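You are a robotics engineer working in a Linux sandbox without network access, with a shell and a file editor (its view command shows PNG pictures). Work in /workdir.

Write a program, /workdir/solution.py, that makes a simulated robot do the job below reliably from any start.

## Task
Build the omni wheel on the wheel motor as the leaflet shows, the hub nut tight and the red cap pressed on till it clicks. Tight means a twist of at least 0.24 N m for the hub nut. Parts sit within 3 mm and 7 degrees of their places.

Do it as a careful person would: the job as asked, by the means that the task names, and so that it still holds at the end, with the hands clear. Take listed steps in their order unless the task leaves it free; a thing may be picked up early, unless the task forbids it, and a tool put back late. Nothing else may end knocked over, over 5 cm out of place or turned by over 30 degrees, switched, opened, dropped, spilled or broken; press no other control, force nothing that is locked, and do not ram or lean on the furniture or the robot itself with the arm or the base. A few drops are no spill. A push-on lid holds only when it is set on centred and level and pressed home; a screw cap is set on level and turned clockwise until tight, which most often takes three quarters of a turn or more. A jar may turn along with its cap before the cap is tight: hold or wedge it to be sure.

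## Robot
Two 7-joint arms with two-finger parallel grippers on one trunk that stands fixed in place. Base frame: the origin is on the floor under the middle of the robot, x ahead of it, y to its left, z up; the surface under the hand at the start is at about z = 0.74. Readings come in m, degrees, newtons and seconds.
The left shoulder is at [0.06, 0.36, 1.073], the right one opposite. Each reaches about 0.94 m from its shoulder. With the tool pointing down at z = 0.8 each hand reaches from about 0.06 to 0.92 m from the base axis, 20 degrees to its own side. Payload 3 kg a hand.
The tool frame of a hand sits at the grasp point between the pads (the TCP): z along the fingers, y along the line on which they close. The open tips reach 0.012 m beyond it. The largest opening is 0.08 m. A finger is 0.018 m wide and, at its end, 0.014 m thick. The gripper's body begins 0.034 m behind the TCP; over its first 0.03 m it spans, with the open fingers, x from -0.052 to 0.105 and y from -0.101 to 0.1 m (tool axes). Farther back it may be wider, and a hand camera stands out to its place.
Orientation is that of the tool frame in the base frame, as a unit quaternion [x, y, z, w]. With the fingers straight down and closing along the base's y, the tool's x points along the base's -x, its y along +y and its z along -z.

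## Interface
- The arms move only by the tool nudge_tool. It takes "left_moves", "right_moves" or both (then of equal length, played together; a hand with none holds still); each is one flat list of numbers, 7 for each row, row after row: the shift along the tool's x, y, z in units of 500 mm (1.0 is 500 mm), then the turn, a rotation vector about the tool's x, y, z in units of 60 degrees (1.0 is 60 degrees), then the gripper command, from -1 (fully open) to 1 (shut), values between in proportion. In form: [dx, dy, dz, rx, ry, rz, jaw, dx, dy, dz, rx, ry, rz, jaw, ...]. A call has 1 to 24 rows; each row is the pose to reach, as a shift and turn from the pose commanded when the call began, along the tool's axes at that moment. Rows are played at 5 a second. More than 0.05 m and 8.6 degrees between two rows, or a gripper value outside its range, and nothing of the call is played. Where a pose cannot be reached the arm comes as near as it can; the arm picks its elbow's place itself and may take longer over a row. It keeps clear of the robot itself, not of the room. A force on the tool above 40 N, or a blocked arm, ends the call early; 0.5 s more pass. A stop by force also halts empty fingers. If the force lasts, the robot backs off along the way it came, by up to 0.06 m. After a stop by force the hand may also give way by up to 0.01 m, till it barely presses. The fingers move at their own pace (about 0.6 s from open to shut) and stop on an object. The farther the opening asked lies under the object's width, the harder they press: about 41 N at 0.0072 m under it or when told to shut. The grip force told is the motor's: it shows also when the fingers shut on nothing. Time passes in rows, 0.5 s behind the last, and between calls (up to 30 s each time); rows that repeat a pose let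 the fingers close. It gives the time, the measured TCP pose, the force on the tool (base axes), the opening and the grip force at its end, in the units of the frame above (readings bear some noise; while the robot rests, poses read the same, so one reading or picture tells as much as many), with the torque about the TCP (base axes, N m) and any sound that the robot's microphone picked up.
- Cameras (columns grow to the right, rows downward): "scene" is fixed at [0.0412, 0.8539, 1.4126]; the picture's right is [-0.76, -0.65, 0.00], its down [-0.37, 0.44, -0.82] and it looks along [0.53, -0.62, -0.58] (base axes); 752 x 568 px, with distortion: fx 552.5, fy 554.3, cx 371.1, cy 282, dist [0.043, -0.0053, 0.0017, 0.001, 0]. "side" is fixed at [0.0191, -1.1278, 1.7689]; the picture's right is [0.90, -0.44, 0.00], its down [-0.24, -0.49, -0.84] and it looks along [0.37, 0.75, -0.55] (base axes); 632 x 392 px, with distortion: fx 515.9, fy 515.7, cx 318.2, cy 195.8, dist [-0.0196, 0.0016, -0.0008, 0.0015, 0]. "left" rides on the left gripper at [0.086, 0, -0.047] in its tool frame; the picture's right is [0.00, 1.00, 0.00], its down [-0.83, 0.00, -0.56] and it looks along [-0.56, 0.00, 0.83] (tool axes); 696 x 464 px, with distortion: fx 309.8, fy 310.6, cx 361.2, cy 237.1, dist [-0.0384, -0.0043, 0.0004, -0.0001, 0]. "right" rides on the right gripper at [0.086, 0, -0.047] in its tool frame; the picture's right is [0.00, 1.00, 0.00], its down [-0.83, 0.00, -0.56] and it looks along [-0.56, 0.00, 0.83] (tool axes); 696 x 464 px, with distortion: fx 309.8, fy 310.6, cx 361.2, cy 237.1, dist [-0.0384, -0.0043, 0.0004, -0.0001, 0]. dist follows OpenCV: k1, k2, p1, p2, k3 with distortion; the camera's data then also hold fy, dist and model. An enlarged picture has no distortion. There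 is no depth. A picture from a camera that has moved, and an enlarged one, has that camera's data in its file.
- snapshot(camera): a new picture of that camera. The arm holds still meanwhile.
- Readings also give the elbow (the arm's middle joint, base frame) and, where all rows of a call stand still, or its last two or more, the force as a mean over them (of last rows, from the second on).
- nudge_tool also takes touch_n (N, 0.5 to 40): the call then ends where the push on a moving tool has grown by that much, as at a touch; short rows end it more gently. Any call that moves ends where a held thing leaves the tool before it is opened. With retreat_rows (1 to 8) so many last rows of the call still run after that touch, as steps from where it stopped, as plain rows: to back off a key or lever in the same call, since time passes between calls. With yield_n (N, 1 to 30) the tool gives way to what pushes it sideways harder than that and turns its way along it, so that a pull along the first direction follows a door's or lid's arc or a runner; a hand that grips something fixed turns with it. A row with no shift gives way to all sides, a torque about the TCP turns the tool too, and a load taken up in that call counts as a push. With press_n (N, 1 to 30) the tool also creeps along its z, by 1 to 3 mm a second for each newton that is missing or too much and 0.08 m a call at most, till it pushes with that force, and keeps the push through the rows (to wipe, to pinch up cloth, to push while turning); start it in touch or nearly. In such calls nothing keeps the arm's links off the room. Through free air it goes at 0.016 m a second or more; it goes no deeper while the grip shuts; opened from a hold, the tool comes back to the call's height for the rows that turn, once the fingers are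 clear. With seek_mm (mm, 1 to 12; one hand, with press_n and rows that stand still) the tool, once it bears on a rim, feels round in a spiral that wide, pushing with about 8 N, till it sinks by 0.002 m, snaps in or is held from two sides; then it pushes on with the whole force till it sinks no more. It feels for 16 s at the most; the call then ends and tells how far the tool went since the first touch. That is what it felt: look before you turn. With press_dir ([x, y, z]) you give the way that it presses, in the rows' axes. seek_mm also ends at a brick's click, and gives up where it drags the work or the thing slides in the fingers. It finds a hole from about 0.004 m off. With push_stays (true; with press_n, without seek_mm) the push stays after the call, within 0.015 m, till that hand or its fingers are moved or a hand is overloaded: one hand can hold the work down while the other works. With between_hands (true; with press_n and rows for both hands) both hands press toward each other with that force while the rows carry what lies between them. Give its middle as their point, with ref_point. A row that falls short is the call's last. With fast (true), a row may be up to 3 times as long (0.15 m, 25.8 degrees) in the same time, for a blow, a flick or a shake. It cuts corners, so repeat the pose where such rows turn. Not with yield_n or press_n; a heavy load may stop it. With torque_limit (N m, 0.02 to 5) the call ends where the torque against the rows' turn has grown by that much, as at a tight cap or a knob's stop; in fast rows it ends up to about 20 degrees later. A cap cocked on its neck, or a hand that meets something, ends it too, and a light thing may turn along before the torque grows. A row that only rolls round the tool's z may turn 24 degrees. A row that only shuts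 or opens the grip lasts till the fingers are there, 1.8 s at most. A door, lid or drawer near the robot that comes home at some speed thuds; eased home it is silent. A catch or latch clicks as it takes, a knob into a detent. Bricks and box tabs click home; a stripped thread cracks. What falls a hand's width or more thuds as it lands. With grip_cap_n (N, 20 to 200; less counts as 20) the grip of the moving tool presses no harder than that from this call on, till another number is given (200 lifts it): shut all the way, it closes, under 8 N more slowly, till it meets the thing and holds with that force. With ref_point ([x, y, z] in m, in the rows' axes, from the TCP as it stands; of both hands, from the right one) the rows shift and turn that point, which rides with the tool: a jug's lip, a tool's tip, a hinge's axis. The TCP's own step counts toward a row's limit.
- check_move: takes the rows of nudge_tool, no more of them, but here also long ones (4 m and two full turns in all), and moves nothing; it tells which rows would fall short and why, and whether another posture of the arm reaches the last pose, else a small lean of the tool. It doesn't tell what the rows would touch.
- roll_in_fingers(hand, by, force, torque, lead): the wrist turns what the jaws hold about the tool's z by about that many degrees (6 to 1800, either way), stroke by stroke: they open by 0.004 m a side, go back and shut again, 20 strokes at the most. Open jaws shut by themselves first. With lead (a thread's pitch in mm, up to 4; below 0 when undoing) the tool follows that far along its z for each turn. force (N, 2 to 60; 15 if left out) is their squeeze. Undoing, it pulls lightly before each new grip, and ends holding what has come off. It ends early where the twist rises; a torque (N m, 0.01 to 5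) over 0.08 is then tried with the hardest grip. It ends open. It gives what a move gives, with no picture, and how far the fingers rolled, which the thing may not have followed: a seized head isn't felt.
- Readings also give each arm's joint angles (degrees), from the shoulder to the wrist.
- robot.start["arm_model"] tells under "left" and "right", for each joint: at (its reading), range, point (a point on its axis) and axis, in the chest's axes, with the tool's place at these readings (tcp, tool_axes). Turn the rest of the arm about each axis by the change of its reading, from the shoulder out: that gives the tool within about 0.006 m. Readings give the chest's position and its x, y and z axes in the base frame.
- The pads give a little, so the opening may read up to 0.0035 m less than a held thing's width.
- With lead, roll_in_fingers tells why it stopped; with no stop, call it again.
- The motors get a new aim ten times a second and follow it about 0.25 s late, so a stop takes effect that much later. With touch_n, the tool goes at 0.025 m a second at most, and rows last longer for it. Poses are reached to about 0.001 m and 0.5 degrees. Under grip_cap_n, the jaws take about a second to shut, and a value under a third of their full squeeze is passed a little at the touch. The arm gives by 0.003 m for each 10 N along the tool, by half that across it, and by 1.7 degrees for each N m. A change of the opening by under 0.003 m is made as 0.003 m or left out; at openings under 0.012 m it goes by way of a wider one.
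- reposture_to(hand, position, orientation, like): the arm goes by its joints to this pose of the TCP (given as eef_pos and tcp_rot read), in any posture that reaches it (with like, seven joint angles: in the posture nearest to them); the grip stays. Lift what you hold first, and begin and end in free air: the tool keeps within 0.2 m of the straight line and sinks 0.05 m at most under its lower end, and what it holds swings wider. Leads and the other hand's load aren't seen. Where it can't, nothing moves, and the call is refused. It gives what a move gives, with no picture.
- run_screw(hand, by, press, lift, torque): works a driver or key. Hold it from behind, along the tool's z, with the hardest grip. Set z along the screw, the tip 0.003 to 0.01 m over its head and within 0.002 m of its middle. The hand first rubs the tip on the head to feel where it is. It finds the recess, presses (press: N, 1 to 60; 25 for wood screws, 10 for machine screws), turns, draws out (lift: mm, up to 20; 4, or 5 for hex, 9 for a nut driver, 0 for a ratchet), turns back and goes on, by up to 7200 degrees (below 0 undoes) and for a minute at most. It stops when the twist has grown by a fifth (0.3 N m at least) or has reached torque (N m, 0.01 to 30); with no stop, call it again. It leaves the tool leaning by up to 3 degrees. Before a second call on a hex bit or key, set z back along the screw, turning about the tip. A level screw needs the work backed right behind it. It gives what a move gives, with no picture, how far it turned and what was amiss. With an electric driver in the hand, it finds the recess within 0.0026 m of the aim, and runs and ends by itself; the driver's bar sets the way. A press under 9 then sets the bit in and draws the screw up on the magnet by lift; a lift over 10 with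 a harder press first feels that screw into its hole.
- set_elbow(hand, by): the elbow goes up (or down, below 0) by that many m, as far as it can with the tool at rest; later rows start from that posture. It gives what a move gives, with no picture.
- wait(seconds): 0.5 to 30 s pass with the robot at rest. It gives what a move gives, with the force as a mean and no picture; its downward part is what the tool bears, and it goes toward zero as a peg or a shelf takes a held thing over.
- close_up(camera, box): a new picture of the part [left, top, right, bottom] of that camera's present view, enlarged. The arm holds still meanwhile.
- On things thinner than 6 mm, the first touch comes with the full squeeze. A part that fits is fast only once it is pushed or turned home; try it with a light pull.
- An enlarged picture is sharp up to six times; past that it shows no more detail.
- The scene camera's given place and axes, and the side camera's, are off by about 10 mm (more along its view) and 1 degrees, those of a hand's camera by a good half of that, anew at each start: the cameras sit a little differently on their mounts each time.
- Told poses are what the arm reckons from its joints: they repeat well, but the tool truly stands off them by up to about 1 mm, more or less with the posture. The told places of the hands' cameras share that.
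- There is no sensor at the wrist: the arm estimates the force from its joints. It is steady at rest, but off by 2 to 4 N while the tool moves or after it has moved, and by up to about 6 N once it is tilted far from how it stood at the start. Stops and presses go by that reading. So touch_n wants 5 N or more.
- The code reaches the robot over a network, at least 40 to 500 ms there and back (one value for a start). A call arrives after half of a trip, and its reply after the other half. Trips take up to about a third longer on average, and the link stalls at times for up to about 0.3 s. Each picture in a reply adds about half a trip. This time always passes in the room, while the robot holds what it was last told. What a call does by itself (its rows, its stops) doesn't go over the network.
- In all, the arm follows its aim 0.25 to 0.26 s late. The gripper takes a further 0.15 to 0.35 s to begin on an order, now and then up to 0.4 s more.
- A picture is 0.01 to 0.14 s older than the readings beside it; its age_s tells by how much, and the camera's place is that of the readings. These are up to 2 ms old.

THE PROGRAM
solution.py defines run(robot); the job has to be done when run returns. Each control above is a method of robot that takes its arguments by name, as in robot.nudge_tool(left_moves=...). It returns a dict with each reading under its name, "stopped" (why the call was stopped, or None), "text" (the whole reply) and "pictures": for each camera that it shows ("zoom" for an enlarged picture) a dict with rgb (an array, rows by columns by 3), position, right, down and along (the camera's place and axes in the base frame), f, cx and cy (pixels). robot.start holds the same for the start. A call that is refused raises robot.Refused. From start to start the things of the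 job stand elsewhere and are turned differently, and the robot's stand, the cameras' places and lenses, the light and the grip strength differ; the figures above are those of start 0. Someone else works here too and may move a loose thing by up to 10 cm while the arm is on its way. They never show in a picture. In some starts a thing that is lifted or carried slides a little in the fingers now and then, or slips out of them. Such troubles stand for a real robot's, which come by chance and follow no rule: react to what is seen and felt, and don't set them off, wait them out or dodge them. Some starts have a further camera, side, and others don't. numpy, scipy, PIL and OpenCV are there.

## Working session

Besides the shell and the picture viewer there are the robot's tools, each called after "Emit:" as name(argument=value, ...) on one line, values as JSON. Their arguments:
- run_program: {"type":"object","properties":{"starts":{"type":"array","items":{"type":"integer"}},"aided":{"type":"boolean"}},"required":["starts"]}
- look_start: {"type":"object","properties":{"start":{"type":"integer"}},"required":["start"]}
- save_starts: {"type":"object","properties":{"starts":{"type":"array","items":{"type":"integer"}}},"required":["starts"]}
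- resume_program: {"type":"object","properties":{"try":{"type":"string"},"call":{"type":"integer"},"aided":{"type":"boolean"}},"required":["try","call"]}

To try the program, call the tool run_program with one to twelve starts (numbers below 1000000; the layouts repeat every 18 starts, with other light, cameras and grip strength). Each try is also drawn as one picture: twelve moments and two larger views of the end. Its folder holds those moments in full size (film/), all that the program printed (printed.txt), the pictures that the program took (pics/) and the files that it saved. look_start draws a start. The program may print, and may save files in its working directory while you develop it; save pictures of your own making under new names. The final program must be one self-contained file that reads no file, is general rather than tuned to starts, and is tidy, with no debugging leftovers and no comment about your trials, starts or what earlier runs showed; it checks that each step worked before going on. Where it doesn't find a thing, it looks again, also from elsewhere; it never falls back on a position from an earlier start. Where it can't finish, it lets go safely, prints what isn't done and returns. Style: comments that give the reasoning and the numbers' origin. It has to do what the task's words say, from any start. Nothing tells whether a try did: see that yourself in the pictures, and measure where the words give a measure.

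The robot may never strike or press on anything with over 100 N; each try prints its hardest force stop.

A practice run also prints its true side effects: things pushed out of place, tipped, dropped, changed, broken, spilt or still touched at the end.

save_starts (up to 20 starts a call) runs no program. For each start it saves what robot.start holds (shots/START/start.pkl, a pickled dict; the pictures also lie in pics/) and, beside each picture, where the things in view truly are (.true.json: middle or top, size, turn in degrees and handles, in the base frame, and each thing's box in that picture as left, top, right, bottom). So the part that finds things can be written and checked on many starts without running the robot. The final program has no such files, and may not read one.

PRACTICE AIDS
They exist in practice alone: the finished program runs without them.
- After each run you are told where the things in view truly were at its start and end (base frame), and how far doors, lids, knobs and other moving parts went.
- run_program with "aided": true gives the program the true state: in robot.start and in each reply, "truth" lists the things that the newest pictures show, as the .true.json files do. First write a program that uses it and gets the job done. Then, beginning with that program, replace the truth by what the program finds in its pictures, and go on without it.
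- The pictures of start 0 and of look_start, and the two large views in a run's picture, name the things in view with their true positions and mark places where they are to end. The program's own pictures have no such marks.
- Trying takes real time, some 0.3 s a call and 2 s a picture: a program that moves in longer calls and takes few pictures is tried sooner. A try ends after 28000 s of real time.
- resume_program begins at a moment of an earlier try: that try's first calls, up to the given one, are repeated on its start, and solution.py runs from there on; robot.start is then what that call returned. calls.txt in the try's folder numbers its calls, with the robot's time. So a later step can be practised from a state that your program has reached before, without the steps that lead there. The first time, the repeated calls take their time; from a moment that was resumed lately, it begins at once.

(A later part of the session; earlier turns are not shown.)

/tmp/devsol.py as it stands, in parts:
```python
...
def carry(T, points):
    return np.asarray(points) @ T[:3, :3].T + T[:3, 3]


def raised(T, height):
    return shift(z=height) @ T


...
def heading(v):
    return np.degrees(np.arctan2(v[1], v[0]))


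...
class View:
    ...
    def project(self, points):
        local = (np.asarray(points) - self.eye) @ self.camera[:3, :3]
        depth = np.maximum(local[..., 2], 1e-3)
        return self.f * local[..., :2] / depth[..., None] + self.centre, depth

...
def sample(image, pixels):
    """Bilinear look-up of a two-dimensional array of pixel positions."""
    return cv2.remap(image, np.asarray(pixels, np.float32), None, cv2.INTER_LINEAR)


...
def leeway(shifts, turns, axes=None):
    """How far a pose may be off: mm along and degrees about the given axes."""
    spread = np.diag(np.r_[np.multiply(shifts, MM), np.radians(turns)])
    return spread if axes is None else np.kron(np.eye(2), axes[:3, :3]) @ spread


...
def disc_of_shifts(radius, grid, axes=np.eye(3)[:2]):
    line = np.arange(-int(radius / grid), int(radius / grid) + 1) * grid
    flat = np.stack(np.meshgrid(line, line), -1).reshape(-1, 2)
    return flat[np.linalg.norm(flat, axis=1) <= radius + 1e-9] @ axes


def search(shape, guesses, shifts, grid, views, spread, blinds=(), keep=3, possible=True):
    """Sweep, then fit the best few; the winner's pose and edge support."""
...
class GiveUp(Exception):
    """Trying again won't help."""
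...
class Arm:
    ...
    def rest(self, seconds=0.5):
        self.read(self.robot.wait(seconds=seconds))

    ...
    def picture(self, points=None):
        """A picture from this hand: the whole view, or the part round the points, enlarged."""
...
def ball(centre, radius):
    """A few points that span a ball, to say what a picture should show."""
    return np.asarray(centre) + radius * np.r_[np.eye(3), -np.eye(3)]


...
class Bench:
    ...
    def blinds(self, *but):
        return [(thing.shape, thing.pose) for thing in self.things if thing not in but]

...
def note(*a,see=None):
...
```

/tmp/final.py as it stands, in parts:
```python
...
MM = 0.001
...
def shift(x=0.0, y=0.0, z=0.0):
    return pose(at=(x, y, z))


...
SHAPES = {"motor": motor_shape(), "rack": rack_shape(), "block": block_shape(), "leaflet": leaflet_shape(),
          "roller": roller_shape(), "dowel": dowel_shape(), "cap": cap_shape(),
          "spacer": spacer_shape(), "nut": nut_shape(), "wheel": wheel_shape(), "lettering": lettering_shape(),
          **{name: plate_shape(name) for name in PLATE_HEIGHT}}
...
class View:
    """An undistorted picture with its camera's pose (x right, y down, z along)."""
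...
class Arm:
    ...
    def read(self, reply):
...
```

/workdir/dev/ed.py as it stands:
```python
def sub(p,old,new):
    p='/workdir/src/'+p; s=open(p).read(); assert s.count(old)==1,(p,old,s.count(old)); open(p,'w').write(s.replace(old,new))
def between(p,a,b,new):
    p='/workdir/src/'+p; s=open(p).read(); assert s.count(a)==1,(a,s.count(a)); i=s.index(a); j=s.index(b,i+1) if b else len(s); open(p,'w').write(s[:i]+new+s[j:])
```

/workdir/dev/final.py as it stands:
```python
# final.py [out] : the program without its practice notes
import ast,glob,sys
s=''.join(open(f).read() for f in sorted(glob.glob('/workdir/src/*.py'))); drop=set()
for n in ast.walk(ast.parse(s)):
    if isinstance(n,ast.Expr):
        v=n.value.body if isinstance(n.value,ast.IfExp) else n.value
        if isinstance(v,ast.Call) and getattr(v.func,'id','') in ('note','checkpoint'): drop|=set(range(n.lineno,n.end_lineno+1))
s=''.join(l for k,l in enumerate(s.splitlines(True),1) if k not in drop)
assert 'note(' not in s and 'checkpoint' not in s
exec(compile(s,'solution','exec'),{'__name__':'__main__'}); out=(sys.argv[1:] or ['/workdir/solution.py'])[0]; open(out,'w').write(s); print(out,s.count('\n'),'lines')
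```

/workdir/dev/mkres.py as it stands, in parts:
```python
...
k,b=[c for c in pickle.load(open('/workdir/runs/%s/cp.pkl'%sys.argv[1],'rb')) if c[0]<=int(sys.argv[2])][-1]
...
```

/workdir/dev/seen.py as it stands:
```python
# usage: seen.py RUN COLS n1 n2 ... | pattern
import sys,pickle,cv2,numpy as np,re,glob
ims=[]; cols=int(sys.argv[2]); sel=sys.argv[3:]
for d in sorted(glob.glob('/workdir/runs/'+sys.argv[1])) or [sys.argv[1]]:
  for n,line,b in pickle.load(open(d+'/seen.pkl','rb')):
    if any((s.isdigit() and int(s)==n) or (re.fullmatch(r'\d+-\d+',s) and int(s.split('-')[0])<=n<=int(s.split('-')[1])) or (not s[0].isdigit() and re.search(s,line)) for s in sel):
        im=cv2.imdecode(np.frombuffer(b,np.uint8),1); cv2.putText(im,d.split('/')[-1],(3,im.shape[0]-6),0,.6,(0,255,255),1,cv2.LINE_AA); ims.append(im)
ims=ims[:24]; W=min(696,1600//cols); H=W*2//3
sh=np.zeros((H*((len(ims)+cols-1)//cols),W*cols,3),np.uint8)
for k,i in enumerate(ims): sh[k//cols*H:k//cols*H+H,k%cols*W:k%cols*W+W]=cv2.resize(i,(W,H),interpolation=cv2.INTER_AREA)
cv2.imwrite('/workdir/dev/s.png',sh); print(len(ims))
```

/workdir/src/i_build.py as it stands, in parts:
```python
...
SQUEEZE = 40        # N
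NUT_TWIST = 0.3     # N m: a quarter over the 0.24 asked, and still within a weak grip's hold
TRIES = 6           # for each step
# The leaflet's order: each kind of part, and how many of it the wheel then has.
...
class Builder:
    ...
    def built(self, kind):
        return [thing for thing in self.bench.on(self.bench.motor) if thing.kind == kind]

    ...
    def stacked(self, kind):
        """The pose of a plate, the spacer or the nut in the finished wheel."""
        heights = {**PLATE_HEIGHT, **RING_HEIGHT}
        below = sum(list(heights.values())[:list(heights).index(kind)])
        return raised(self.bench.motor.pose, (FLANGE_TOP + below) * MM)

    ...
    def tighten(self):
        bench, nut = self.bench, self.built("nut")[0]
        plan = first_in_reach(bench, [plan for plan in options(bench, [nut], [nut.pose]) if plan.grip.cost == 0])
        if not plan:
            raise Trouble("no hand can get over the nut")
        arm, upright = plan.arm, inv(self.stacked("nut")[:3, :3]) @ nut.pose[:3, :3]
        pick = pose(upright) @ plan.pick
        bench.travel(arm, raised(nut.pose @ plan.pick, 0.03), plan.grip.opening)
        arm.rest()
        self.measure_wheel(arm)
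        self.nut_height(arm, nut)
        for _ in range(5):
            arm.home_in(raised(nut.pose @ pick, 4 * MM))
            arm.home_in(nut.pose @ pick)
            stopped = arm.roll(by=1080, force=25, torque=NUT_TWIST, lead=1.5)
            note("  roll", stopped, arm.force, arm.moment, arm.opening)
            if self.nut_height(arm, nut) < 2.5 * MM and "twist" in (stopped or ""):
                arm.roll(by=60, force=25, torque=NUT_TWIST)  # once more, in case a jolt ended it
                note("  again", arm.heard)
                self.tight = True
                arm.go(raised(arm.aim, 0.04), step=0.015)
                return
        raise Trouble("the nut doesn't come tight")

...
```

View /workdir/runs/031_start63/S.png

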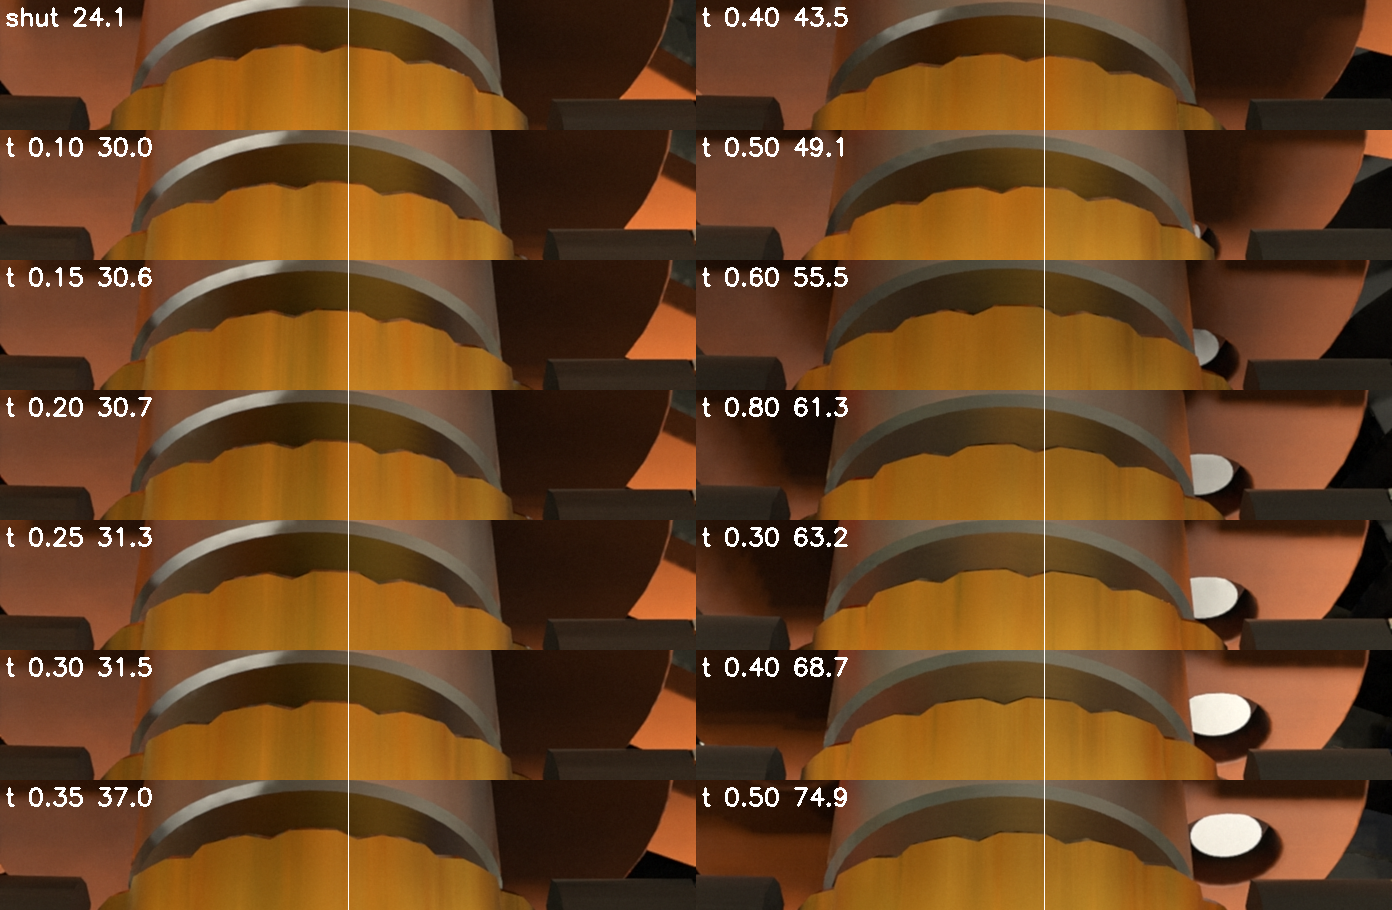

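```bash
cd /workdir && grep -h "fingers rolled" runs/029_start60/notes.txt | cut -c1-80; grep -B3 -A12 "torque=tq" runs/019_start0/solution.py | cut -c1-170; grep -h "TEXT\|tq" runs/019_start0/notes.txt | cut -c1-150| tail -20; cat > dev/twist.py <<'EOF'
import numpy as np, cv2
from scipy.spatial.transform import Rotation as R
def phase(im):
    f=cv2.GaussianBlur(im.astype(np.float32),(0,0),1.2); g=f[...,1]
    d=g[4:]-g[:-4]; yel=(f[...,2]/(g+1))[4:]<0.45
    cols=np.arange(215,425); e=(d*yel)[20:,cols].argmax(0).astype(float)
    e-=np.polyval(np.polyfit(cols,e,2),cols); e=e.clip(-5,5)
    return np.degrees(np.angle((e*np.exp(2j*np.pi*cols/74.5)).sum()))/24
def run(robot):
    s=robot.start
    side=min(('left','right'),key=lambda k:s[k+'_eef_pos'][2])
    def yaw(r):
        x=R.from_quat(r[side+'_tcp_rot']).as_matrix()[:,0]; return -np.degrees(np.arctan2(x[1],x[0]))
    strips=[]; st=dict(y=yaw(s),nut=0,ph=None)
    def mv(rz,jaw,n=1,**o):
        rows=[]
        for k in range(n): rows+=[0,0,0,0,0,rz*(k+1)/n/60,jaw]
        return robot.nudge_tool(**{side+'_moves':rows},**o)
    def show(tag,r):
        a=(yaw(r)-st['y']+180)%360-180; st['y']=yaw(r)
        im=robot.close_up(camera=side,box=[281,310,441,417])['pictures']['zoom']['rgb'][0:330].copy()
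        ph=phase(im)
        if st['ph'] is not None: st['nut']+=(a+ph-st['ph']+5)%15-5
        st['ph']=ph
        print(tag,'hand %.1f nut %.1f'%(a,st['nut']),r[side+'_moment'][2],r[side+'_opening'],'STOP' if r['stopped'] else '',r.get('heard') or '')
        strips.append(im[...,::-1])
    op=1-2*0.0508/0.08
    print(s[side+'_joint angles'])
    show('free',mv(6,op,4))
    show('shut',mv(0,1,4,grip_cap_n=200))
    t=0.15
    for k in range(34):
        r=mv(6,1,4,torque_limit=t); show('t %.2f'%t,r)
        if r['stopped']: t+=0.07
    show('open',mv(0,op,4)); show('free',mv(3,op,4))
    cv2.imwrite('S.png',np.hstack([np.vstack(strips[1:4]),np.vstack(strips[-5:-2])]))
EOF
cp dev/twist.py solution.py
```

```text
474 924s    TEXT fingers rolled: 1050.0 | strokes: 7
478 1000s    TEXT fingers rolled: 1080.0 | strokes: 7
482 1025s    TEXT fingers rolled: 48.0 | strokes: 2 | stopped: the twist at the 
484 1040s    TEXT fingers rolled: 1.0 | strokes: 2 | stopped: the twist at the w
        return [t for t in r.get('truth',[]) if 'nut' in t['name']] or [t['name'] for t in r.get('truth',[])][-5:]
    note(truth())
    for tq in (0.3,0.45,0.6,0.8,1.1,1.6):
        r=b.robot.roll_in_fingers(hand=arm.side,by=100,force=25,torque=tq,lead=1.5); arm.read(r)
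        note('TQ',tq,r['stopped'],r.get('heard'),arm.moment,np.degrees(arm.angles[-1]).round(1),truth())

def run(robot):
    import base64,zlib
    go_on(_U(_io.BytesIO(zlib.decompress(base64.b64decode(b'eJzNWns8lFv3dxmX0EXSId1LoUSRS6U1qBRSpJRKBsPMGDOMGcopVJRqkst0TimSTnIU0pUuNiEVEhJCLjFkcqlQcuJ9xtA5v37I7317+/yeP2

# ---- practice recorder (not part of the final program)
import pickle as _pk, time as _tm, traceback as _tb, io as _io
class _Rec:
    def __init__(s, robot):
        s._r=robot; s.start=robot.start; s.Refused=robot.Refused; s.log=[('start',{},s._strip(robot.start))]; s.n=0; s.real={}; s.clock=0
    def _strip(s,r):
2 868s    TEXT fingers rolled: 2.0 | strokes: 2 | stopped: the twist at the wrist rose to the torque asked for
4 886s    TEXT fingers rolled: 100.0 | strokes: 3
6 902s    TEXT fingers rolled: 100.0 | strokes: 2
8 919s    TEXT fingers rolled: 100.0 | strokes: 2
10 942s    TEXT fingers rolled: 100.0 | strokes: 2
12 966s    TEXT fingers rolled: 100.0 | strokes: 2
```

Emit:
resume_program(try="029_start60", call=481)

```text
start 60: the program ran to its end; ended at 1117 s after 76 calls; force stops 0; side effects: none; picture: runs/032_start60/film.png
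truly, at the start (base frame, m): blue star plate middle [0.535, 0.37, 0.746], turned -90.0 degrees; white star plate middle [0.368, 0.46, 0.751], turned 178.0 degrees; orange star plate middle [0.692, 0.49, 0.747], turned -89.0 degrees; rubber roller middle [0.498, -0.004, 0.759], turned 3.0 degrees; rubber roller middle [0.499, -0.046, 0.759], turned 3.0 degrees; rubber roller middle [0.501, -0.088, 0.759], turned 3.0 degrees; rubber roller middle [0.503, -0.13, 0.759], turned 3.0 degrees; rubber roller middle [0.505, -0.172, 0.759], turned 3.0 degrees; rubber roller middle [0.507, -0.214, 0.759], turned 3.0 degrees; rubber roller middle [0.565, -0.001, 0.759], turned 3.0 degrees; rubber roller middle [0.567, -0.043, 0.759], turned 3.0 degrees; rubber roller middle [0.569, -0.085, 0.759], turned 3.0 degrees; rubber roller middle [0.571, -0.127, 0.759], turned 3.0 degrees; rubber roller middle [0.573, -0.169, 0.759], turned 3.0 degrees; rubber roller middle [0.575, -0.211, 0.759], turned 3.0 degrees; drive dowel middle [0.761, -0.108, 0.772], turned -114.0 degrees
truly, at the end (base frame, m): blue star plate middle [0.565, 0.19, 0.798], turned -90.0 degrees; white star plate middle [0.565, 0.19, 0.815], turned 90.0 degrees; orange star plate middle [0.565, 0.19, 0.833], turned -90.0 degrees; rubber roller middle [0.535, 0.244, 0.801], turned 30.0 degrees; rubber roller middle [0.597, 0.243, 0.801], turned -30.0 degrees; rubber roller middle [0.503, 0.191, 0.801], turned 90.0 degrees; rubber roller middle [0.627, 0.19, 0.801], turned 89.0 degrees; rubber roller middle [0.534, 0.137, 0.801], turned -30.0 degrees; rubber roller middle [0.595, 0.136, 0.801], turned 30.0 degrees; rubber roller middle [0.565, 0.252, 0.823], turned 0.0 degrees; rubber roller middle [0.512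, 0.222, 0.823], turned 60.0 degrees; rubber roller middle [0.619, 0.221, 0.823], turned -60.0 degrees; rubber roller middle [0.512, 0.16, 0.823], turned 120.0 degrees; rubber roller middle [0.619, 0.16, 0.823], turned 60.0 degrees; rubber roller middle [0.565, 0.129, 0.823], turned 0.0 degrees; drive dowel middle [0.565, 0.171, 0.81], turned -101.0 degrees
[1.3, 17.7, 16.8, 130.8, -9.7, 32.6, -34.5]
free hand 6.0 nut 0.0 -0.12 0.0515  
shut hand -0.1 nut 4.3 -0.09 0.0332  
t 0.15 hand 2.1 nut 3.6 -0.03 0.0332 STOP 
t 0.22 hand 6.1 nut -0.9 -0.06 0.0332  
t 0.22 hand 6.2 nut 3.8 -0.02 0.0332  
t 0.22 hand 5.8 nut 12.0 -0.07 0.0332  
t 0.22 hand 5.9 nut 17.6 -0.06 0.0332  
t 0.22 hand 3.5 nut 18.8 0.0 0.0332 STOP 
t 0.29 hand 5.6 nut 23.6 0.08 0.0332  
t 0.29 hand 6.1 nut 33.4 -0.11 0.033  
t 0.29 hand 6.0 nut 35.8 0.04 0.0325  
t 0.29 hand 5.6 nut 43.5 0.03 0.0325  
t 0.29 hand 2.3 nut 46.4 -0.56 0.0325 STOP 
t 0.36 hand 1.3 nut 47.5 -0.57 0.0325 STOP 
t 0.43 hand 1.8 nut 50.7 -0.34 0.0325 STOP 
t 0.50 hand 4.7 nut 52.7 0.29 0.0325  
t 0.50 hand 5.9 nut 59.8 0.48 0.0326  
t 0.50 hand 6.0 nut 63.0 0.45 0.0328  
t 0.50 hand 6.2 nut 61.1 0.14 0.0332  
t 0.50 hand 1.8 nut 61.8 -0.29 0.0333 STOP 
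t 0.57 hand 5.0 nut 62.4 0.1 0.0333  
t 0.57 hand 6.3 nut 69.4 -0.06 0.0332  
t 0.57 hand 6.4 nut 77.3 -0.16 0.0326  
t 0.57 hand 2.6 nut 79.7 -0.21 0.0325 STOP 
t 0.64 hand 0.5 nut 80.2 -0.22 0.0325 STOP 
t 0.71 hand 4.7 nut 84.3 0.44 0.033  
t 0.71 hand 6.4 nut 89.6 0.18 0.0333  
t 0.71 hand 6.1 nut 95.4 0.2 0.0333  
t 0.71 hand 6.4 nut 103.4 0.09 0.0332  
t 0.71 hand 5.7 nut 104.6 -0.06 0.0326  
t 0.71 hand 3.4 nut 107.2 -0.01 0.0326 STOP 
t 0.78 hand 4.9 nut 112.1 0.45 0.033  
t 0.78 hand 6.3 nut 118.8 0.28 0.0333  
t 0.78 hand 6.1 nut 124.0 0.17 0.0333  
t 0.78 hand 6.5 nut 130.0 0.09 0.033  
t 0.78 hand 5.3 nut 135.6 0.19 0.0326  
open hand 0.9 nut 141.4 -0.1 0.0505  
free hand 3.0 nut 144.3 -0.13 0.0505
```

View /workdir/runs/032_start60/S.png

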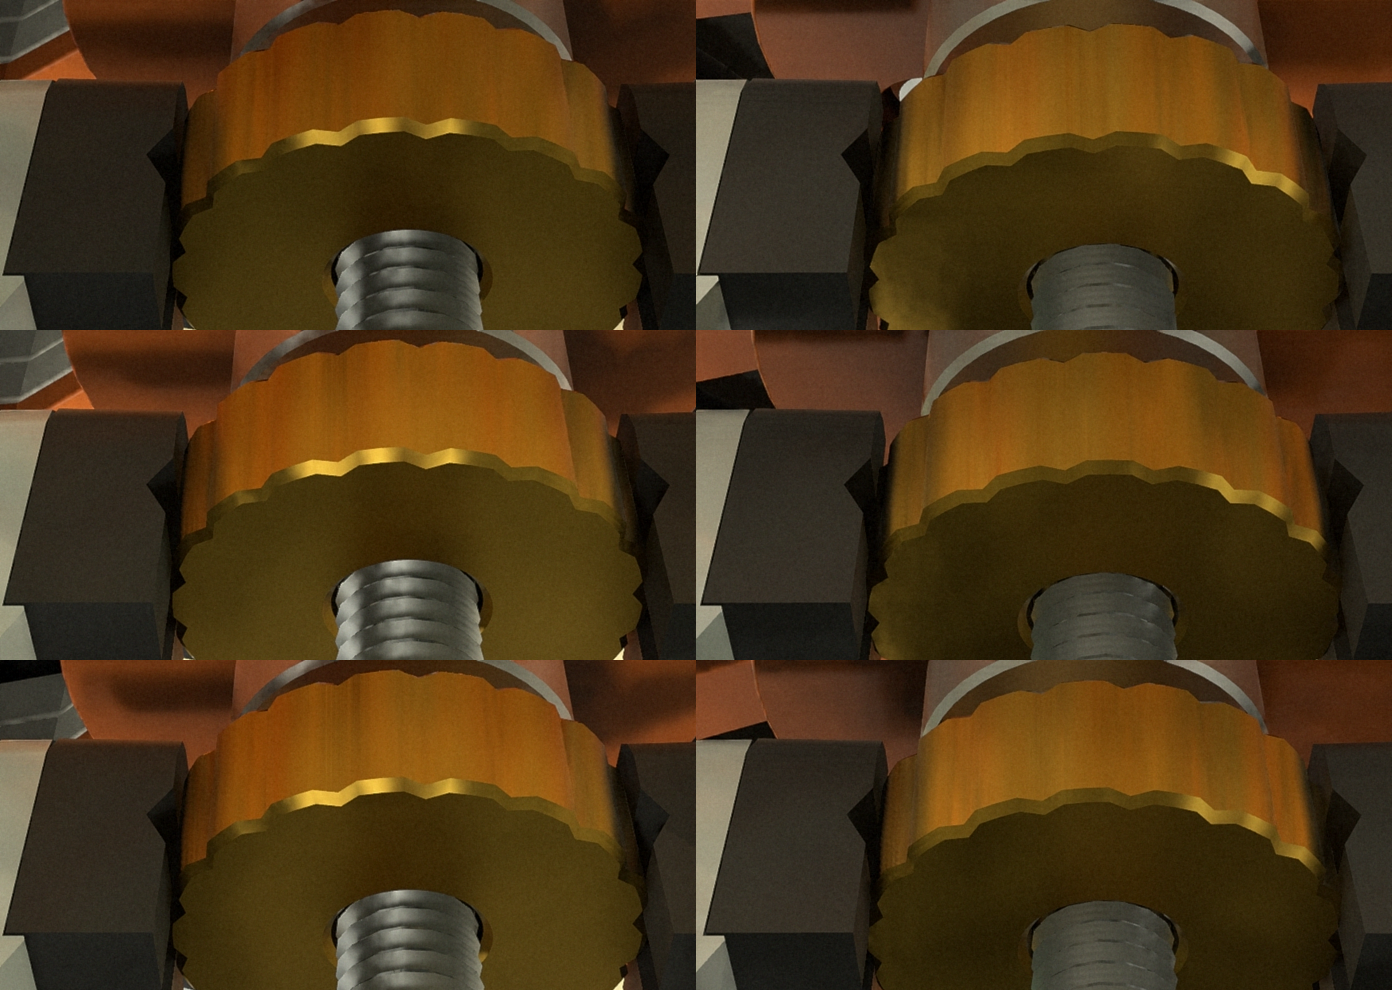

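```bash
cd /workdir && cat dev/mkres.py dev/mk.sh; grep -h "checkpoint" -A1 runs/029_start63/notes.txt | tail -5; for r in 029_start60 026_start49 029_start59; do grep -h "STEP cap" runs/$r/notes.txt; done
```

```text
# mkres.py RUN CALL [extra files] : build a solution.py that goes on from a checkpoint
import sys,pickle,base64,zlib,os,re
k,b=[c for c in pickle.load(open('/workdir/runs/%s/cp.pkl'%sys.argv[1],'rb')) if c[0]<=int(sys.argv[2])][-1]
L=[l for l in open('/workdir/runs/%s/notes.txt'%sys.argv[1]) if l[0].isdigit() and int(l.split()[0])<=k]
stock=any('TROUBLE' in l and int(l.split()[0])==k for l in L)
open('/workdir/dev/_res.py','w').write('''
STOP_AT=globals().get('STOP_AT')
def run(robot):
    import base64,zlib
    b=_U(_io.BytesIO(zlib.decompress(base64.b64decode(%r)))).load()
    b.__dict__.setdefault('askew',None); b.bench.__dict__.setdefault('failed_grips',[])
    if 'prepare' in globals(): prepare(b)
    first=[%r]
    def step():
        if first.pop() if first else False: raise Trouble('resumed')
        b.next_step()
    try:
        while b.lacking() and b.lacking()[0]!=STOP_AT: b.persist(step)
    except GiveUp as e: note('GiveUp:',e)
    b.stand_clear(); note('DONE',b.undone())
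'''%(base64.b64encode(zlib.compress(b)),stock))
os.system('sh /workdir/dev/mk.sh %s dev/_res.py'%' '.join(sys.argv[3:])); print('resume at call',k,stock)
cd /workdir && cat src/*.py $@ dev/rec.py > solution.py && python3 -c "exec(open('solution.py').read())" && wc -l solution.py
503 932s === checkpoint
503 932s STEP cap 1
--
523 1119s === checkpoint
523 1119s STEP cap 1
465 840s STEP cap 1
485 1042s STEP cap 1
485 676s STEP cap 1
505 897s STEP cap 1
543 985s STEP cap 1
550 1004s STEP cap 1
568 1056s STEP cap 1
585 1098s STEP cap 1
602 1141s STEP cap 1
567 1045s STEP cap 1
591 1335s STEP cap 1
```

```bash
cd /workdir && python3 - <<'EOF'
import sys; sys.path.insert(0,'dev')
from ed import *
sub('i_build.py','''                arm.roll(by=60, force=25, torque=NUT_TWIST)  # once more, in case a jolt ended it
''','''                # The twist is only estimated, so one more pull with the hardest grip makes up for its error.
                arm.roll(by=90, force=SQUEEZE, torque=NUT_TWIST + TWIST_ERROR)
''')
sub('i_build.py','''TRIES = 6 ''','''TWIST_ERROR = 0.15  # N m: how far the twist reading of a free wrist strays
TRIES = 6 ''')
EOF
cat > dev/knurl.py <<'EOF'

STOP_AT='xx'
def prepare(b):
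    old=Arm.roll
    def phase(arm):
        nut=b.built('nut')[0]; seat=b.stacked('nut'); arm.rest()
        view=arm.picture(ball(seat[:3,3]+0.012*UP,0.022))
        T,s=search(nut.shape,[raised(seat,z*MM) for z in range(-2,8)],disc_of_shifts(2*MM,MM),MM,[view],leeway([1,1,2],[0.5,0.5,0.01]),b.bench.blinds(nut))
        c=carry(T,[0,0,0.0135]); a0=np.radians(heading(view.eye-c)); a=a0+np.radians(np.arange(-45,45,0.25))
        rr=np.arange(15.0,17.6,0.05)*MM
        P=c+np.stack([np.outer(rr,np.cos(a)),np.outer(rr,np.sin(a)),np.zeros((len(rr),len(a)))],-1)
        im=sample(view.rgb,view.project(P)[0]); f=np.log(im.astype(float)+5); hue=f[...,0]-f[...,1]
        e=hue.mean(0); e-=np.polyval(np.polyfit(a-a0,e,3),a-a0); z=(e*np.exp(24j*a)).mean()
        note('KNURL %.1f  q %.2f'%(np.degrees(-np.angle(z))/24%15, abs(z)*1.41/e.std()))
    def roll(arm,**o):
        r=old(arm,**o)
        if r or o['by']<200: phase(arm)
        if o['by']<200:
            for t in (0.45,2,2):
                old(arm,by=90,force=60,torque=t); phase(arm)
            raise GiveUp('end of test')
        return r
    Arm.roll=roll
EOF
python3 dev/mkres.py 029_start63 503 dev/knurl.py
```

```text
2310 solution.py
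resume at call 503 False
```

Emit:
resume_program(try="029_start63", call=503)

```text
start 63: the program ran to its end; ended at 1202 s after 39 calls; force stops 0; side effects: none; picture: runs/033_start63/film.png
truly, at the start (base frame, m): blue star plate middle [0.51, 0.289, 0.746], turned -165.0 degrees; white star plate middle [0.475, 0.508, 0.751], turned 86.0 degrees; orange star plate middle [0.721, 0.405, 0.747], turned -76.0 degrees; rubber roller middle [0.575, -0.013, 0.759], turned -16.0 degrees; rubber roller middle [0.563, -0.054, 0.759], turned -16.0 degrees; rubber roller middle [0.551, -0.094, 0.759], turned -16.0 degrees; rubber roller middle [0.54, -0.134, 0.759], turned -16.0 degrees; rubber roller middle [0.528, -0.175, 0.759], turned -16.0 degrees; rubber roller middle [0.517, -0.215, 0.759], turned -16.0 degrees; rubber roller middle [0.64, -0.032, 0.759], turned -16.0 degrees; rubber roller middle [0.628, -0.073, 0.759], turned -16.0 degrees; rubber roller middle [0.617, -0.113, 0.759], turned -16.0 degrees; rubber roller middle [0.605, -0.153, 0.759], turned -16.0 degrees; rubber roller middle [0.594, -0.194, 0.759], turned -16.0 degrees; rubber roller middle [0.582, -0.234, 0.759], turned -16.0 degrees; drive dowel middle [0.75, -0.123, 0.772], turned -96.0 degrees
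truly, at the end (base frame, m): blue star plate middle [0.665, 0.14, 0.798], turned -88.0 degrees; white star plate middle [0.665, 0.14, 0.815], turned 92.0 degrees; orange star plate middle [0.665, 0.14, 0.833], turned -88.0 degrees; rubber roller middle [0.695, 0.194, 0.801], turned -28.0 degrees; rubber roller middle [0.604, 0.138, 0.801], turned 91.0 degrees; rubber roller middle [0.727, 0.141, 0.801], turned -88.0 degrees; rubber roller middle [0.663, 0.203, 0.823], turned 2.0 degrees; rubber roller middle [0.698, 0.087, 0.801], turned 32.0 degrees; rubber roller middle [0.635, 0.086, 0.801], turned -28.0 degrees; rubber roller middle [0.633, 0.192, 0.801], turned 32.0 degrees; rubber roller middle [0.61, 0.169, 0.823], turned 61.0 degrees; rubber roller middle [0.718, 0.173, 0.823], turned -59.0 degrees; rubber roller middle [0.719, 0.111, 0.823], turned -118.0 degrees; rubber roller middle [0.613, 0.108, 0.823], turned -58.0 degrees; rubber roller middle [0.667, 0.079, 0.823], turned 2.0 degrees; drive dowel middle [0.665, 0.121, 0.81], turned -15.0 degrees
```

```bash
cd /workdir && grep -h "rolled\|KNURL\|rror\|heard" runs/033*/notes.txt | cut -c1-130; python3 dev/mkres.py 029_start60 465 dev/knurl.py
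```

```text
9 1012s    TEXT fingers rolled: 1080.0 | strokes: 7
13 1086s    TEXT fingers rolled: 1080.0 | strokes: 7
17 1107s    TEXT fingers rolled: 12.0 | strokes: 2 | stopped: the twist at the wrist rose to the torque asked for
19 1108s KNURL 9.4  q 0.31
21 1120s    TEXT fingers rolled: 90.0 | strokes: 2
23 1121s KNURL 8.6  q 0.24
24 1139s    TEXT fingers rolled: 90.0 | strokes: 2
26 1140s KNURL 7.6  q 0.10
27 1157s    TEXT fingers rolled: 90.0 | strokes: 2
29 1158s KNURL 6.0  q 0.19
30 1184s    TEXT fingers rolled: 90.0 | strokes: 2
32 1185s KNURL 11.8  q 0.09
2310 solution.py
resume at call 465 False
```

Emit:
resume_program(try="029_start60", call=465)

```text
start 60: the program ran to its end; ended at 1120 s after 45 calls; force stops 1, the hardest at 40 N; side effects: none; picture: runs/034_start60/film.png
truly, at the start (base frame, m): blue star plate middle [0.535, 0.37, 0.746], turned -90.0 degrees; white star plate middle [0.368, 0.46, 0.751], turned 178.0 degrees; orange star plate middle [0.692, 0.49, 0.747], turned -89.0 degrees; rubber roller middle [0.498, -0.004, 0.759], turned 3.0 degrees; rubber roller middle [0.499, -0.046, 0.759], turned 3.0 degrees; rubber roller middle [0.501, -0.088, 0.759], turned 3.0 degrees; rubber roller middle [0.503, -0.13, 0.759], turned 3.0 degrees; rubber roller middle [0.505, -0.172, 0.759], turned 3.0 degrees; rubber roller middle [0.507, -0.214, 0.759], turned 3.0 degrees; rubber roller middle [0.565, -0.001, 0.759], turned 3.0 degrees; rubber roller middle [0.567, -0.043, 0.759], turned 3.0 degrees; rubber roller middle [0.569, -0.085, 0.759], turned 3.0 degrees; rubber roller middle [0.571, -0.127, 0.759], turned 3.0 degrees; rubber roller middle [0.573, -0.169, 0.759], turned 3.0 degrees; rubber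 roller middle [0.575, -0.211, 0.759], turned 3.0 degrees; drive dowel middle [0.761, -0.108, 0.772], turned -114.0 degrees
truly, at the end (base frame, m): blue star plate middle [0.565, 0.19, 0.798], turned -90.0 degrees; white star plate middle [0.565, 0.19, 0.815], turned 90.0 degrees; orange star plate middle [0.565, 0.19, 0.833], turned -90.0 degrees; rubber roller middle [0.535, 0.244, 0.801], turned 30.0 degrees; rubber roller middle [0.597, 0.243, 0.801], turned -30.0 degrees; rubber roller middle [0.503, 0.191, 0.801], turned 90.0 degrees; rubber roller middle [0.627, 0.19, 0.801], turned 90.0 degrees; rubber roller middle [0.534, 0.137, 0.801], turned -30.0 degrees; rubber roller middle [0.595, 0.136, 0.801], turned 30.0 degrees; rubber roller middle [0.565, 0.252, 0.823], turned 0.0 degrees; rubber roller middle [0.512, 0.222, 0.823], turned 60.0 degrees; rubber roller middle [0.619, 0.221, 0.823], turned -60.0 degrees; rubber roller middle [0.512, 0.159, 0.823], turned 120.0 degrees; rubber roller middle [0.619, 0.16, 0.823], turned 60.0 degrees; rubber roller middle [0.565, 0.129, 0.823], turned 0.0 degrees; drive dowel middle [0.565, 0.171, 0.81], turned -101.0 degrees
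```

```bash
cd /workdir && grep -h "rolled\|KNURL\|rror\|heard" runs/034*/notes.txt | cut -c1-130
```

```text
9 923s    TEXT fingers rolled: 1050.0 | strokes: 7
13 1000s    TEXT fingers rolled: 1080.0 | strokes: 7
17 1015s    TEXT stops so far: 1, the hardest at 40 N | stopped: the force on the tool passed its limit at 40 N (the readings are 
19 1017s KNURL 7.8  q 0.18
23 1038s    TEXT stops so far: 1, the hardest at 40 N | fingers rolled: 2.0 | strokes: 2 | stopped: the twist at the wrist rose to
25 1039s KNURL 1.1  q 0.15
27 1054s    TEXT stops so far: 1, the hardest at 40 N | fingers rolled: 1.0 | strokes: 2 | stopped: the twist at the wrist rose to
29 1056s KNURL 3.7  q 0.10
30 1070s    TEXT stops so far: 1, the hardest at 40 N | fingers rolled: 1.0 | strokes: 2 | stopped: the twist at the wrist rose to
32 1072s KNURL 8.5  q 0.27
33 1081s    TEXT stops so far: 1, the hardest at 40 N | fingers rolled: 90.0 | strokes: 2
35 1083s KNURL 14.4  q 0.13
36 1100s    TEXT stops so far: 1, the hardest at 40 N | fingers rolled: 90.0 | strokes: 2
38 1102s KNURL 4.8  q 0.20
```

```bash
cd /workdir && sed -n 1,24p runs/034*/notes.txt | cut -c1-420; python3 dev/seen.py 034_start60 3 KNURL 2>&1 | tail -2; ls runs/034_start60/pics | head -40
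```

```text
0 0s === checkpoint
0 0s STEP cap 1
1 0s plan nut left cost -1.94 of 1152 -60/0 -60/0
5 849s   wheel orange plate 0.80 [565.2 190.4 826.1] y-90.0 t0.0
6 849s   nut at 10.2 0.83 [565.  190.2 860.3] y89.9 t0.1
9 923s    TEXT fingers rolled: 1050.0 | strokes: 7
9 923s   roll None [-0.2  1.6  0.9] [-0.49 -0.1   0.01] 0.0517
10 923s   nut at 5.5 0.86 [565.1 189.8 855.6] y89.9 t0.1
13 1000s    TEXT fingers rolled: 1080.0 | strokes: 7
13 1000s   roll None [-0.8  1.4  1. ] [-0.27 -0.07  0.04] 0.0517
14 1000s   nut at 0.8 0.85 [565.1 190.  850.8] y89.9 t0.5
17 1015s    TEXT stops so far: 1, the hardest at 40 N | stopped: the force on the tool passed its limit at 40 N (the readings are from after the stop); the commanded pose is now the measured one | fingers rolled: 89.0 | strokes: 2
18 1017s    TEXT stops so far: 1, the hardest at 40 N
19 1017s KNURL 7.8  q 0.18
19 1017s   roll the force on the tool passed its limit at 40 N (the readings are from after the stop); the commanded pose is now the measured one [ 1.4 -0.2  1.1] [ 0.19  0.07 -0.43] 0.0325
20 1017s   nut at 0.5 0.80 [564.9 189.6 850.5] y89.9 t0.2
21 1023s    TEXT stops so far: 1, the hardest at 40 N
22 1024s    TEXT stops so far: 1, the hardest at 40 N
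23 1038s    TEXT stops so far: 1, the hardest at 40 N | fingers rolled: 2.0 | strokes: 2 | stopped: the twist at the wrist rose to the torque asked for
24 1039s    TEXT stops so far: 1, the hardest at 40 N
25 1039s KNURL 1.1  q 0.15
25 1039s   roll the twist at the wrist rose to the torque asked for [-0.6  1.9 -0.8] [-0.39 -0.08 -0.16] 0.0507
26 1039s   nut at 0.5 0.83 [565.3 189.6 850.6] y89.9 t0.5
27 1054s    TEXT stops so far: 1, the hardest at 40 N | fingers rolled: 1.0 | strokes: 2 | stopped: the twist at the wrist rose to the torque asked for
cv2.error: OpenCV(4.12.0) /io/opencv/modules/imgcodecs/src/loadsave.cpp:1146: error: (-215:Assertion failed) !_img.empty() in function 'imwrite'

519_zoom.json
519_zoom.png
524_zoom.json
524_zoom.png
525_zoom.json
525_zoom.png
530_zoom.json
530_zoom.png
535_zoom.json
535_zoom.png
540_zoom.json
540_zoom.png
541_zoom.json
541_zoom.png
546_zoom.json
546_zoom.png
547_zoom.json
547_zoom.png
551_zoom.json
551_zoom.png
554_zoom.json
554_zoom.png
557_zoom.json
557_zoom.png
560_zoom.json
560_zoom.png
```

View /workdir/dev/s.png

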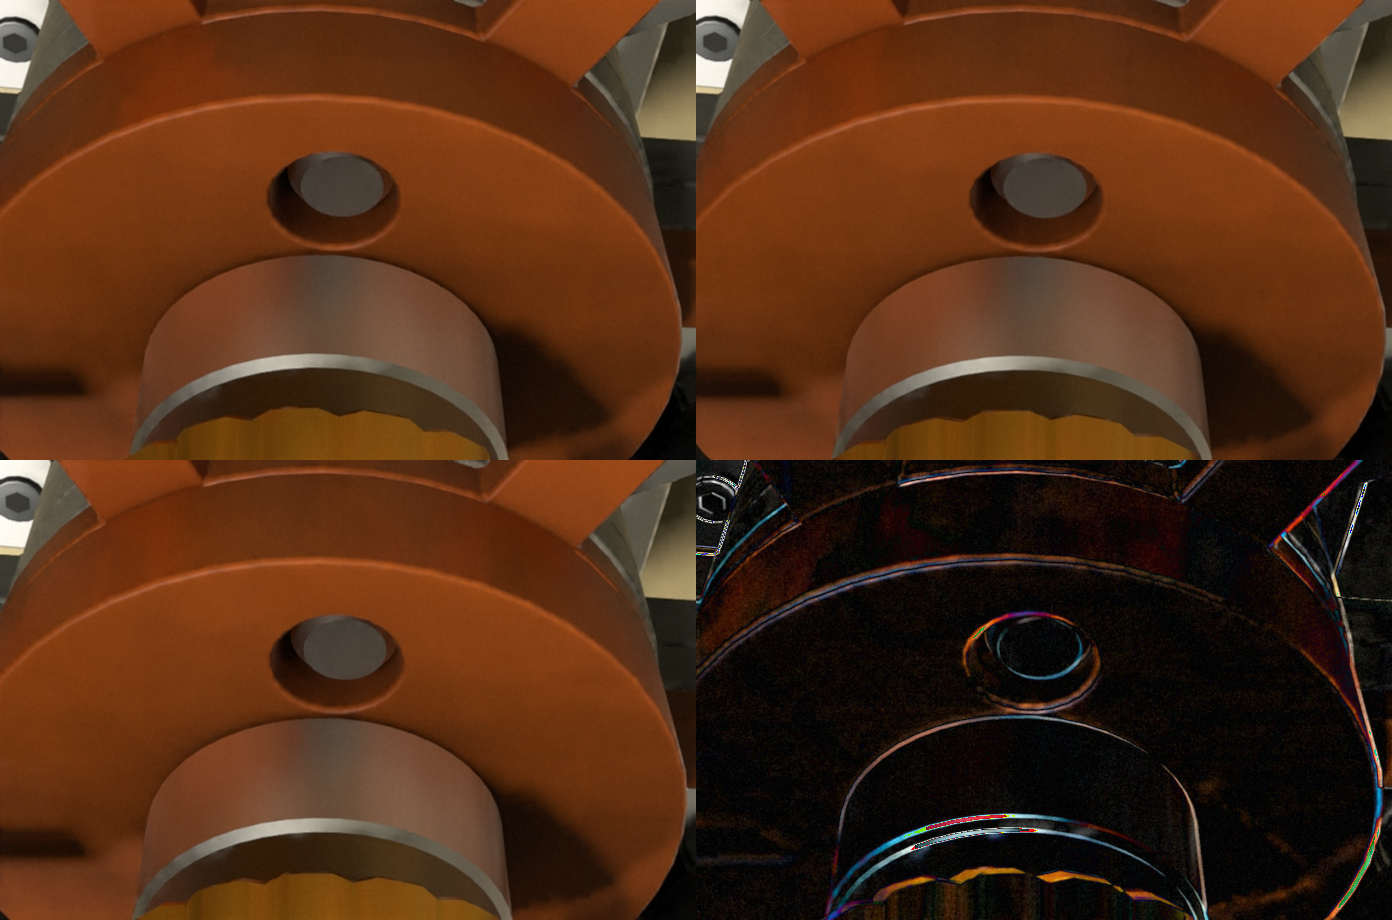

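```bash
cd /workdir && cat > dev/kn.py <<'EOF'
import sys,glob,json,cv2,numpy as np
exec(open('/tmp/final.py').read())
def load(p):
    j=json.load(open(p[:-4]+'.json')); j['rgb']=cv2.imread(p)[...,::-1]; return View(j)
out=[]
for run,xy,last in eval(sys.argv[1]):
    for p in sorted(glob.glob('runs/%s/pics/*_zoom.png'%run))[-last:]:
        v=load(p); seat=shift(*xy,0.8505)
        T,s=search(SHAPES['nut'],[raised(seat,z*MM) for z in range(-14,15,2)],disc_of_shifts(14*MM,MM),MM,[v],leeway([3,3,3],[1,1,0.01]))
        c=carry(T,[0,0,0.0137]); a0=heading(v.eye-c); a0=15*round(a0/15); a=np.radians(a0+np.arange(-45,45,0.125)); rr=np.arange(14.6,18,0.05)*MM
        P=c+np.stack([np.outer(rr,np.cos(a)),np.outer(rr,np.sin(a)),np.zeros((len(rr),len(a)))],-1)
        im=sample(v.rgb,v.project(P)[0]); f=cv2.GaussianBlur(np.log(im.astype(np.float32)+8),(0,0),2)
        g=(cv2.Sobel(f,cv2.CV_32F,0,1)[...,:2]**2).sum(2); e=(g**2*rr[:,None]).sum(0)/(g**2).sum(0)/MM
        e-=cv2.GaussianBlur(e[None],(0,0),60)[0]; z=(e*np.exp(24j*a)).mean()
        tag='%s %s s%.2f ph %.1f q%.2f'%(run,p.split('/')[-1][:3],s,np.degrees(-np.angle(z))/24%15,abs(z)*1.41/e.std()); print(tag)
        im=np.ascontiguousarray((im[...,::-1]*1.6).clip(0,255).astype(np.uint8)); im[:8,::120]=255; cv2.putText(im,tag,(5,22),0,0.45,(255,255,255),1); out.append(im)
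cv2.imwrite('dev/s.png',np.vstack(out))
EOF
python3 dev/kn.py "[('033_start63',(0.665,0.14),6),('034_start60',(0.565,0.19),8)]"
```

```text
033_start63 579 s0.79 ph 11.9 q0.09
033_start63 580 s0.78 ph 6.0 q0.08
033_start63 583 s0.78 ph 9.3 q0.14
033_start63 586 s0.76 ph 10.4 q0.17
033_start63 590 s0.78 ph 14.7 q0.27
033_start63 593 s0.79 ph 8.9 q0.10
034_start60 540 s0.74 ph 4.9 q0.25
034_start60 541 s0.75 ph 3.1 q0.18
034_start60 546 s0.77 ph 4.4 q0.30
034_start60 547 s0.77 ph 4.8 q0.30
034_start60 551 s0.81 ph 7.7 q0.23
034_start60 554 s0.81 ph 14.3 q0.33
034_start60 557 s0.79 ph 11.3 q0.19
034_start60 560 s0.78 ph 1.2 q0.29
```

View /workdir/dev/s.png

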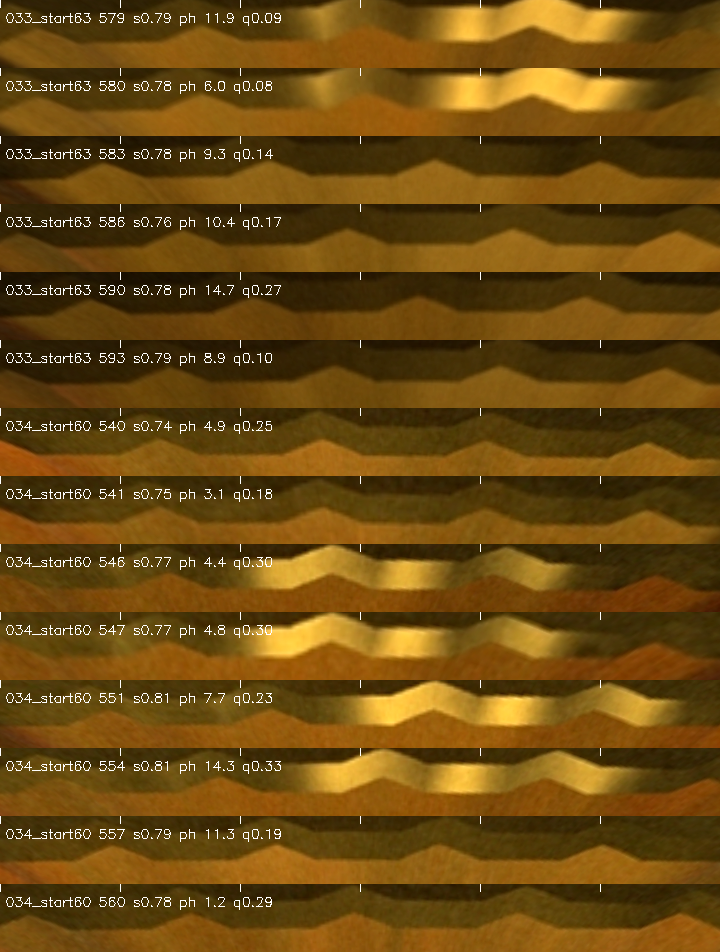

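```bash
cd /workdir && sed -i 's/15\*round(a0\/15)/20*round(a0\/20)/; s/24j/18j/; s/\/24%15/\/18%20/; s/::120/::160/' dev/kn.py && python3 dev/kn.py "[('033_start63',(0.665,0.14),6),('034_start60',(0.565,0.19),8)]"
```

```text
033_start63 579 s0.79 ph 8.3 q0.35
033_start63 580 s0.78 ph 8.5 q0.45
033_start63 583 s0.78 ph 0.7 q0.63
033_start63 586 s0.76 ph 0.7 q0.55
033_start63 590 s0.78 ph 3.7 q0.56
033_start63 593 s0.79 ph 2.8 q0.44
034_start60 540 s0.74 ph 19.8 q0.66
034_start60 541 s0.75 ph 19.9 q0.61
034_start60 546 s0.77 ph 14.3 q0.27
034_start60 547 s0.77 ph 15.3 q0.28
034_start60 551 s0.81 ph 15.7 q0.27
034_start60 554 s0.81 ph 3.4 q0.44
034_start60 557 s0.79 ph 4.3 q0.65
034_start60 560 s0.78 ph 4.5 q0.68
```

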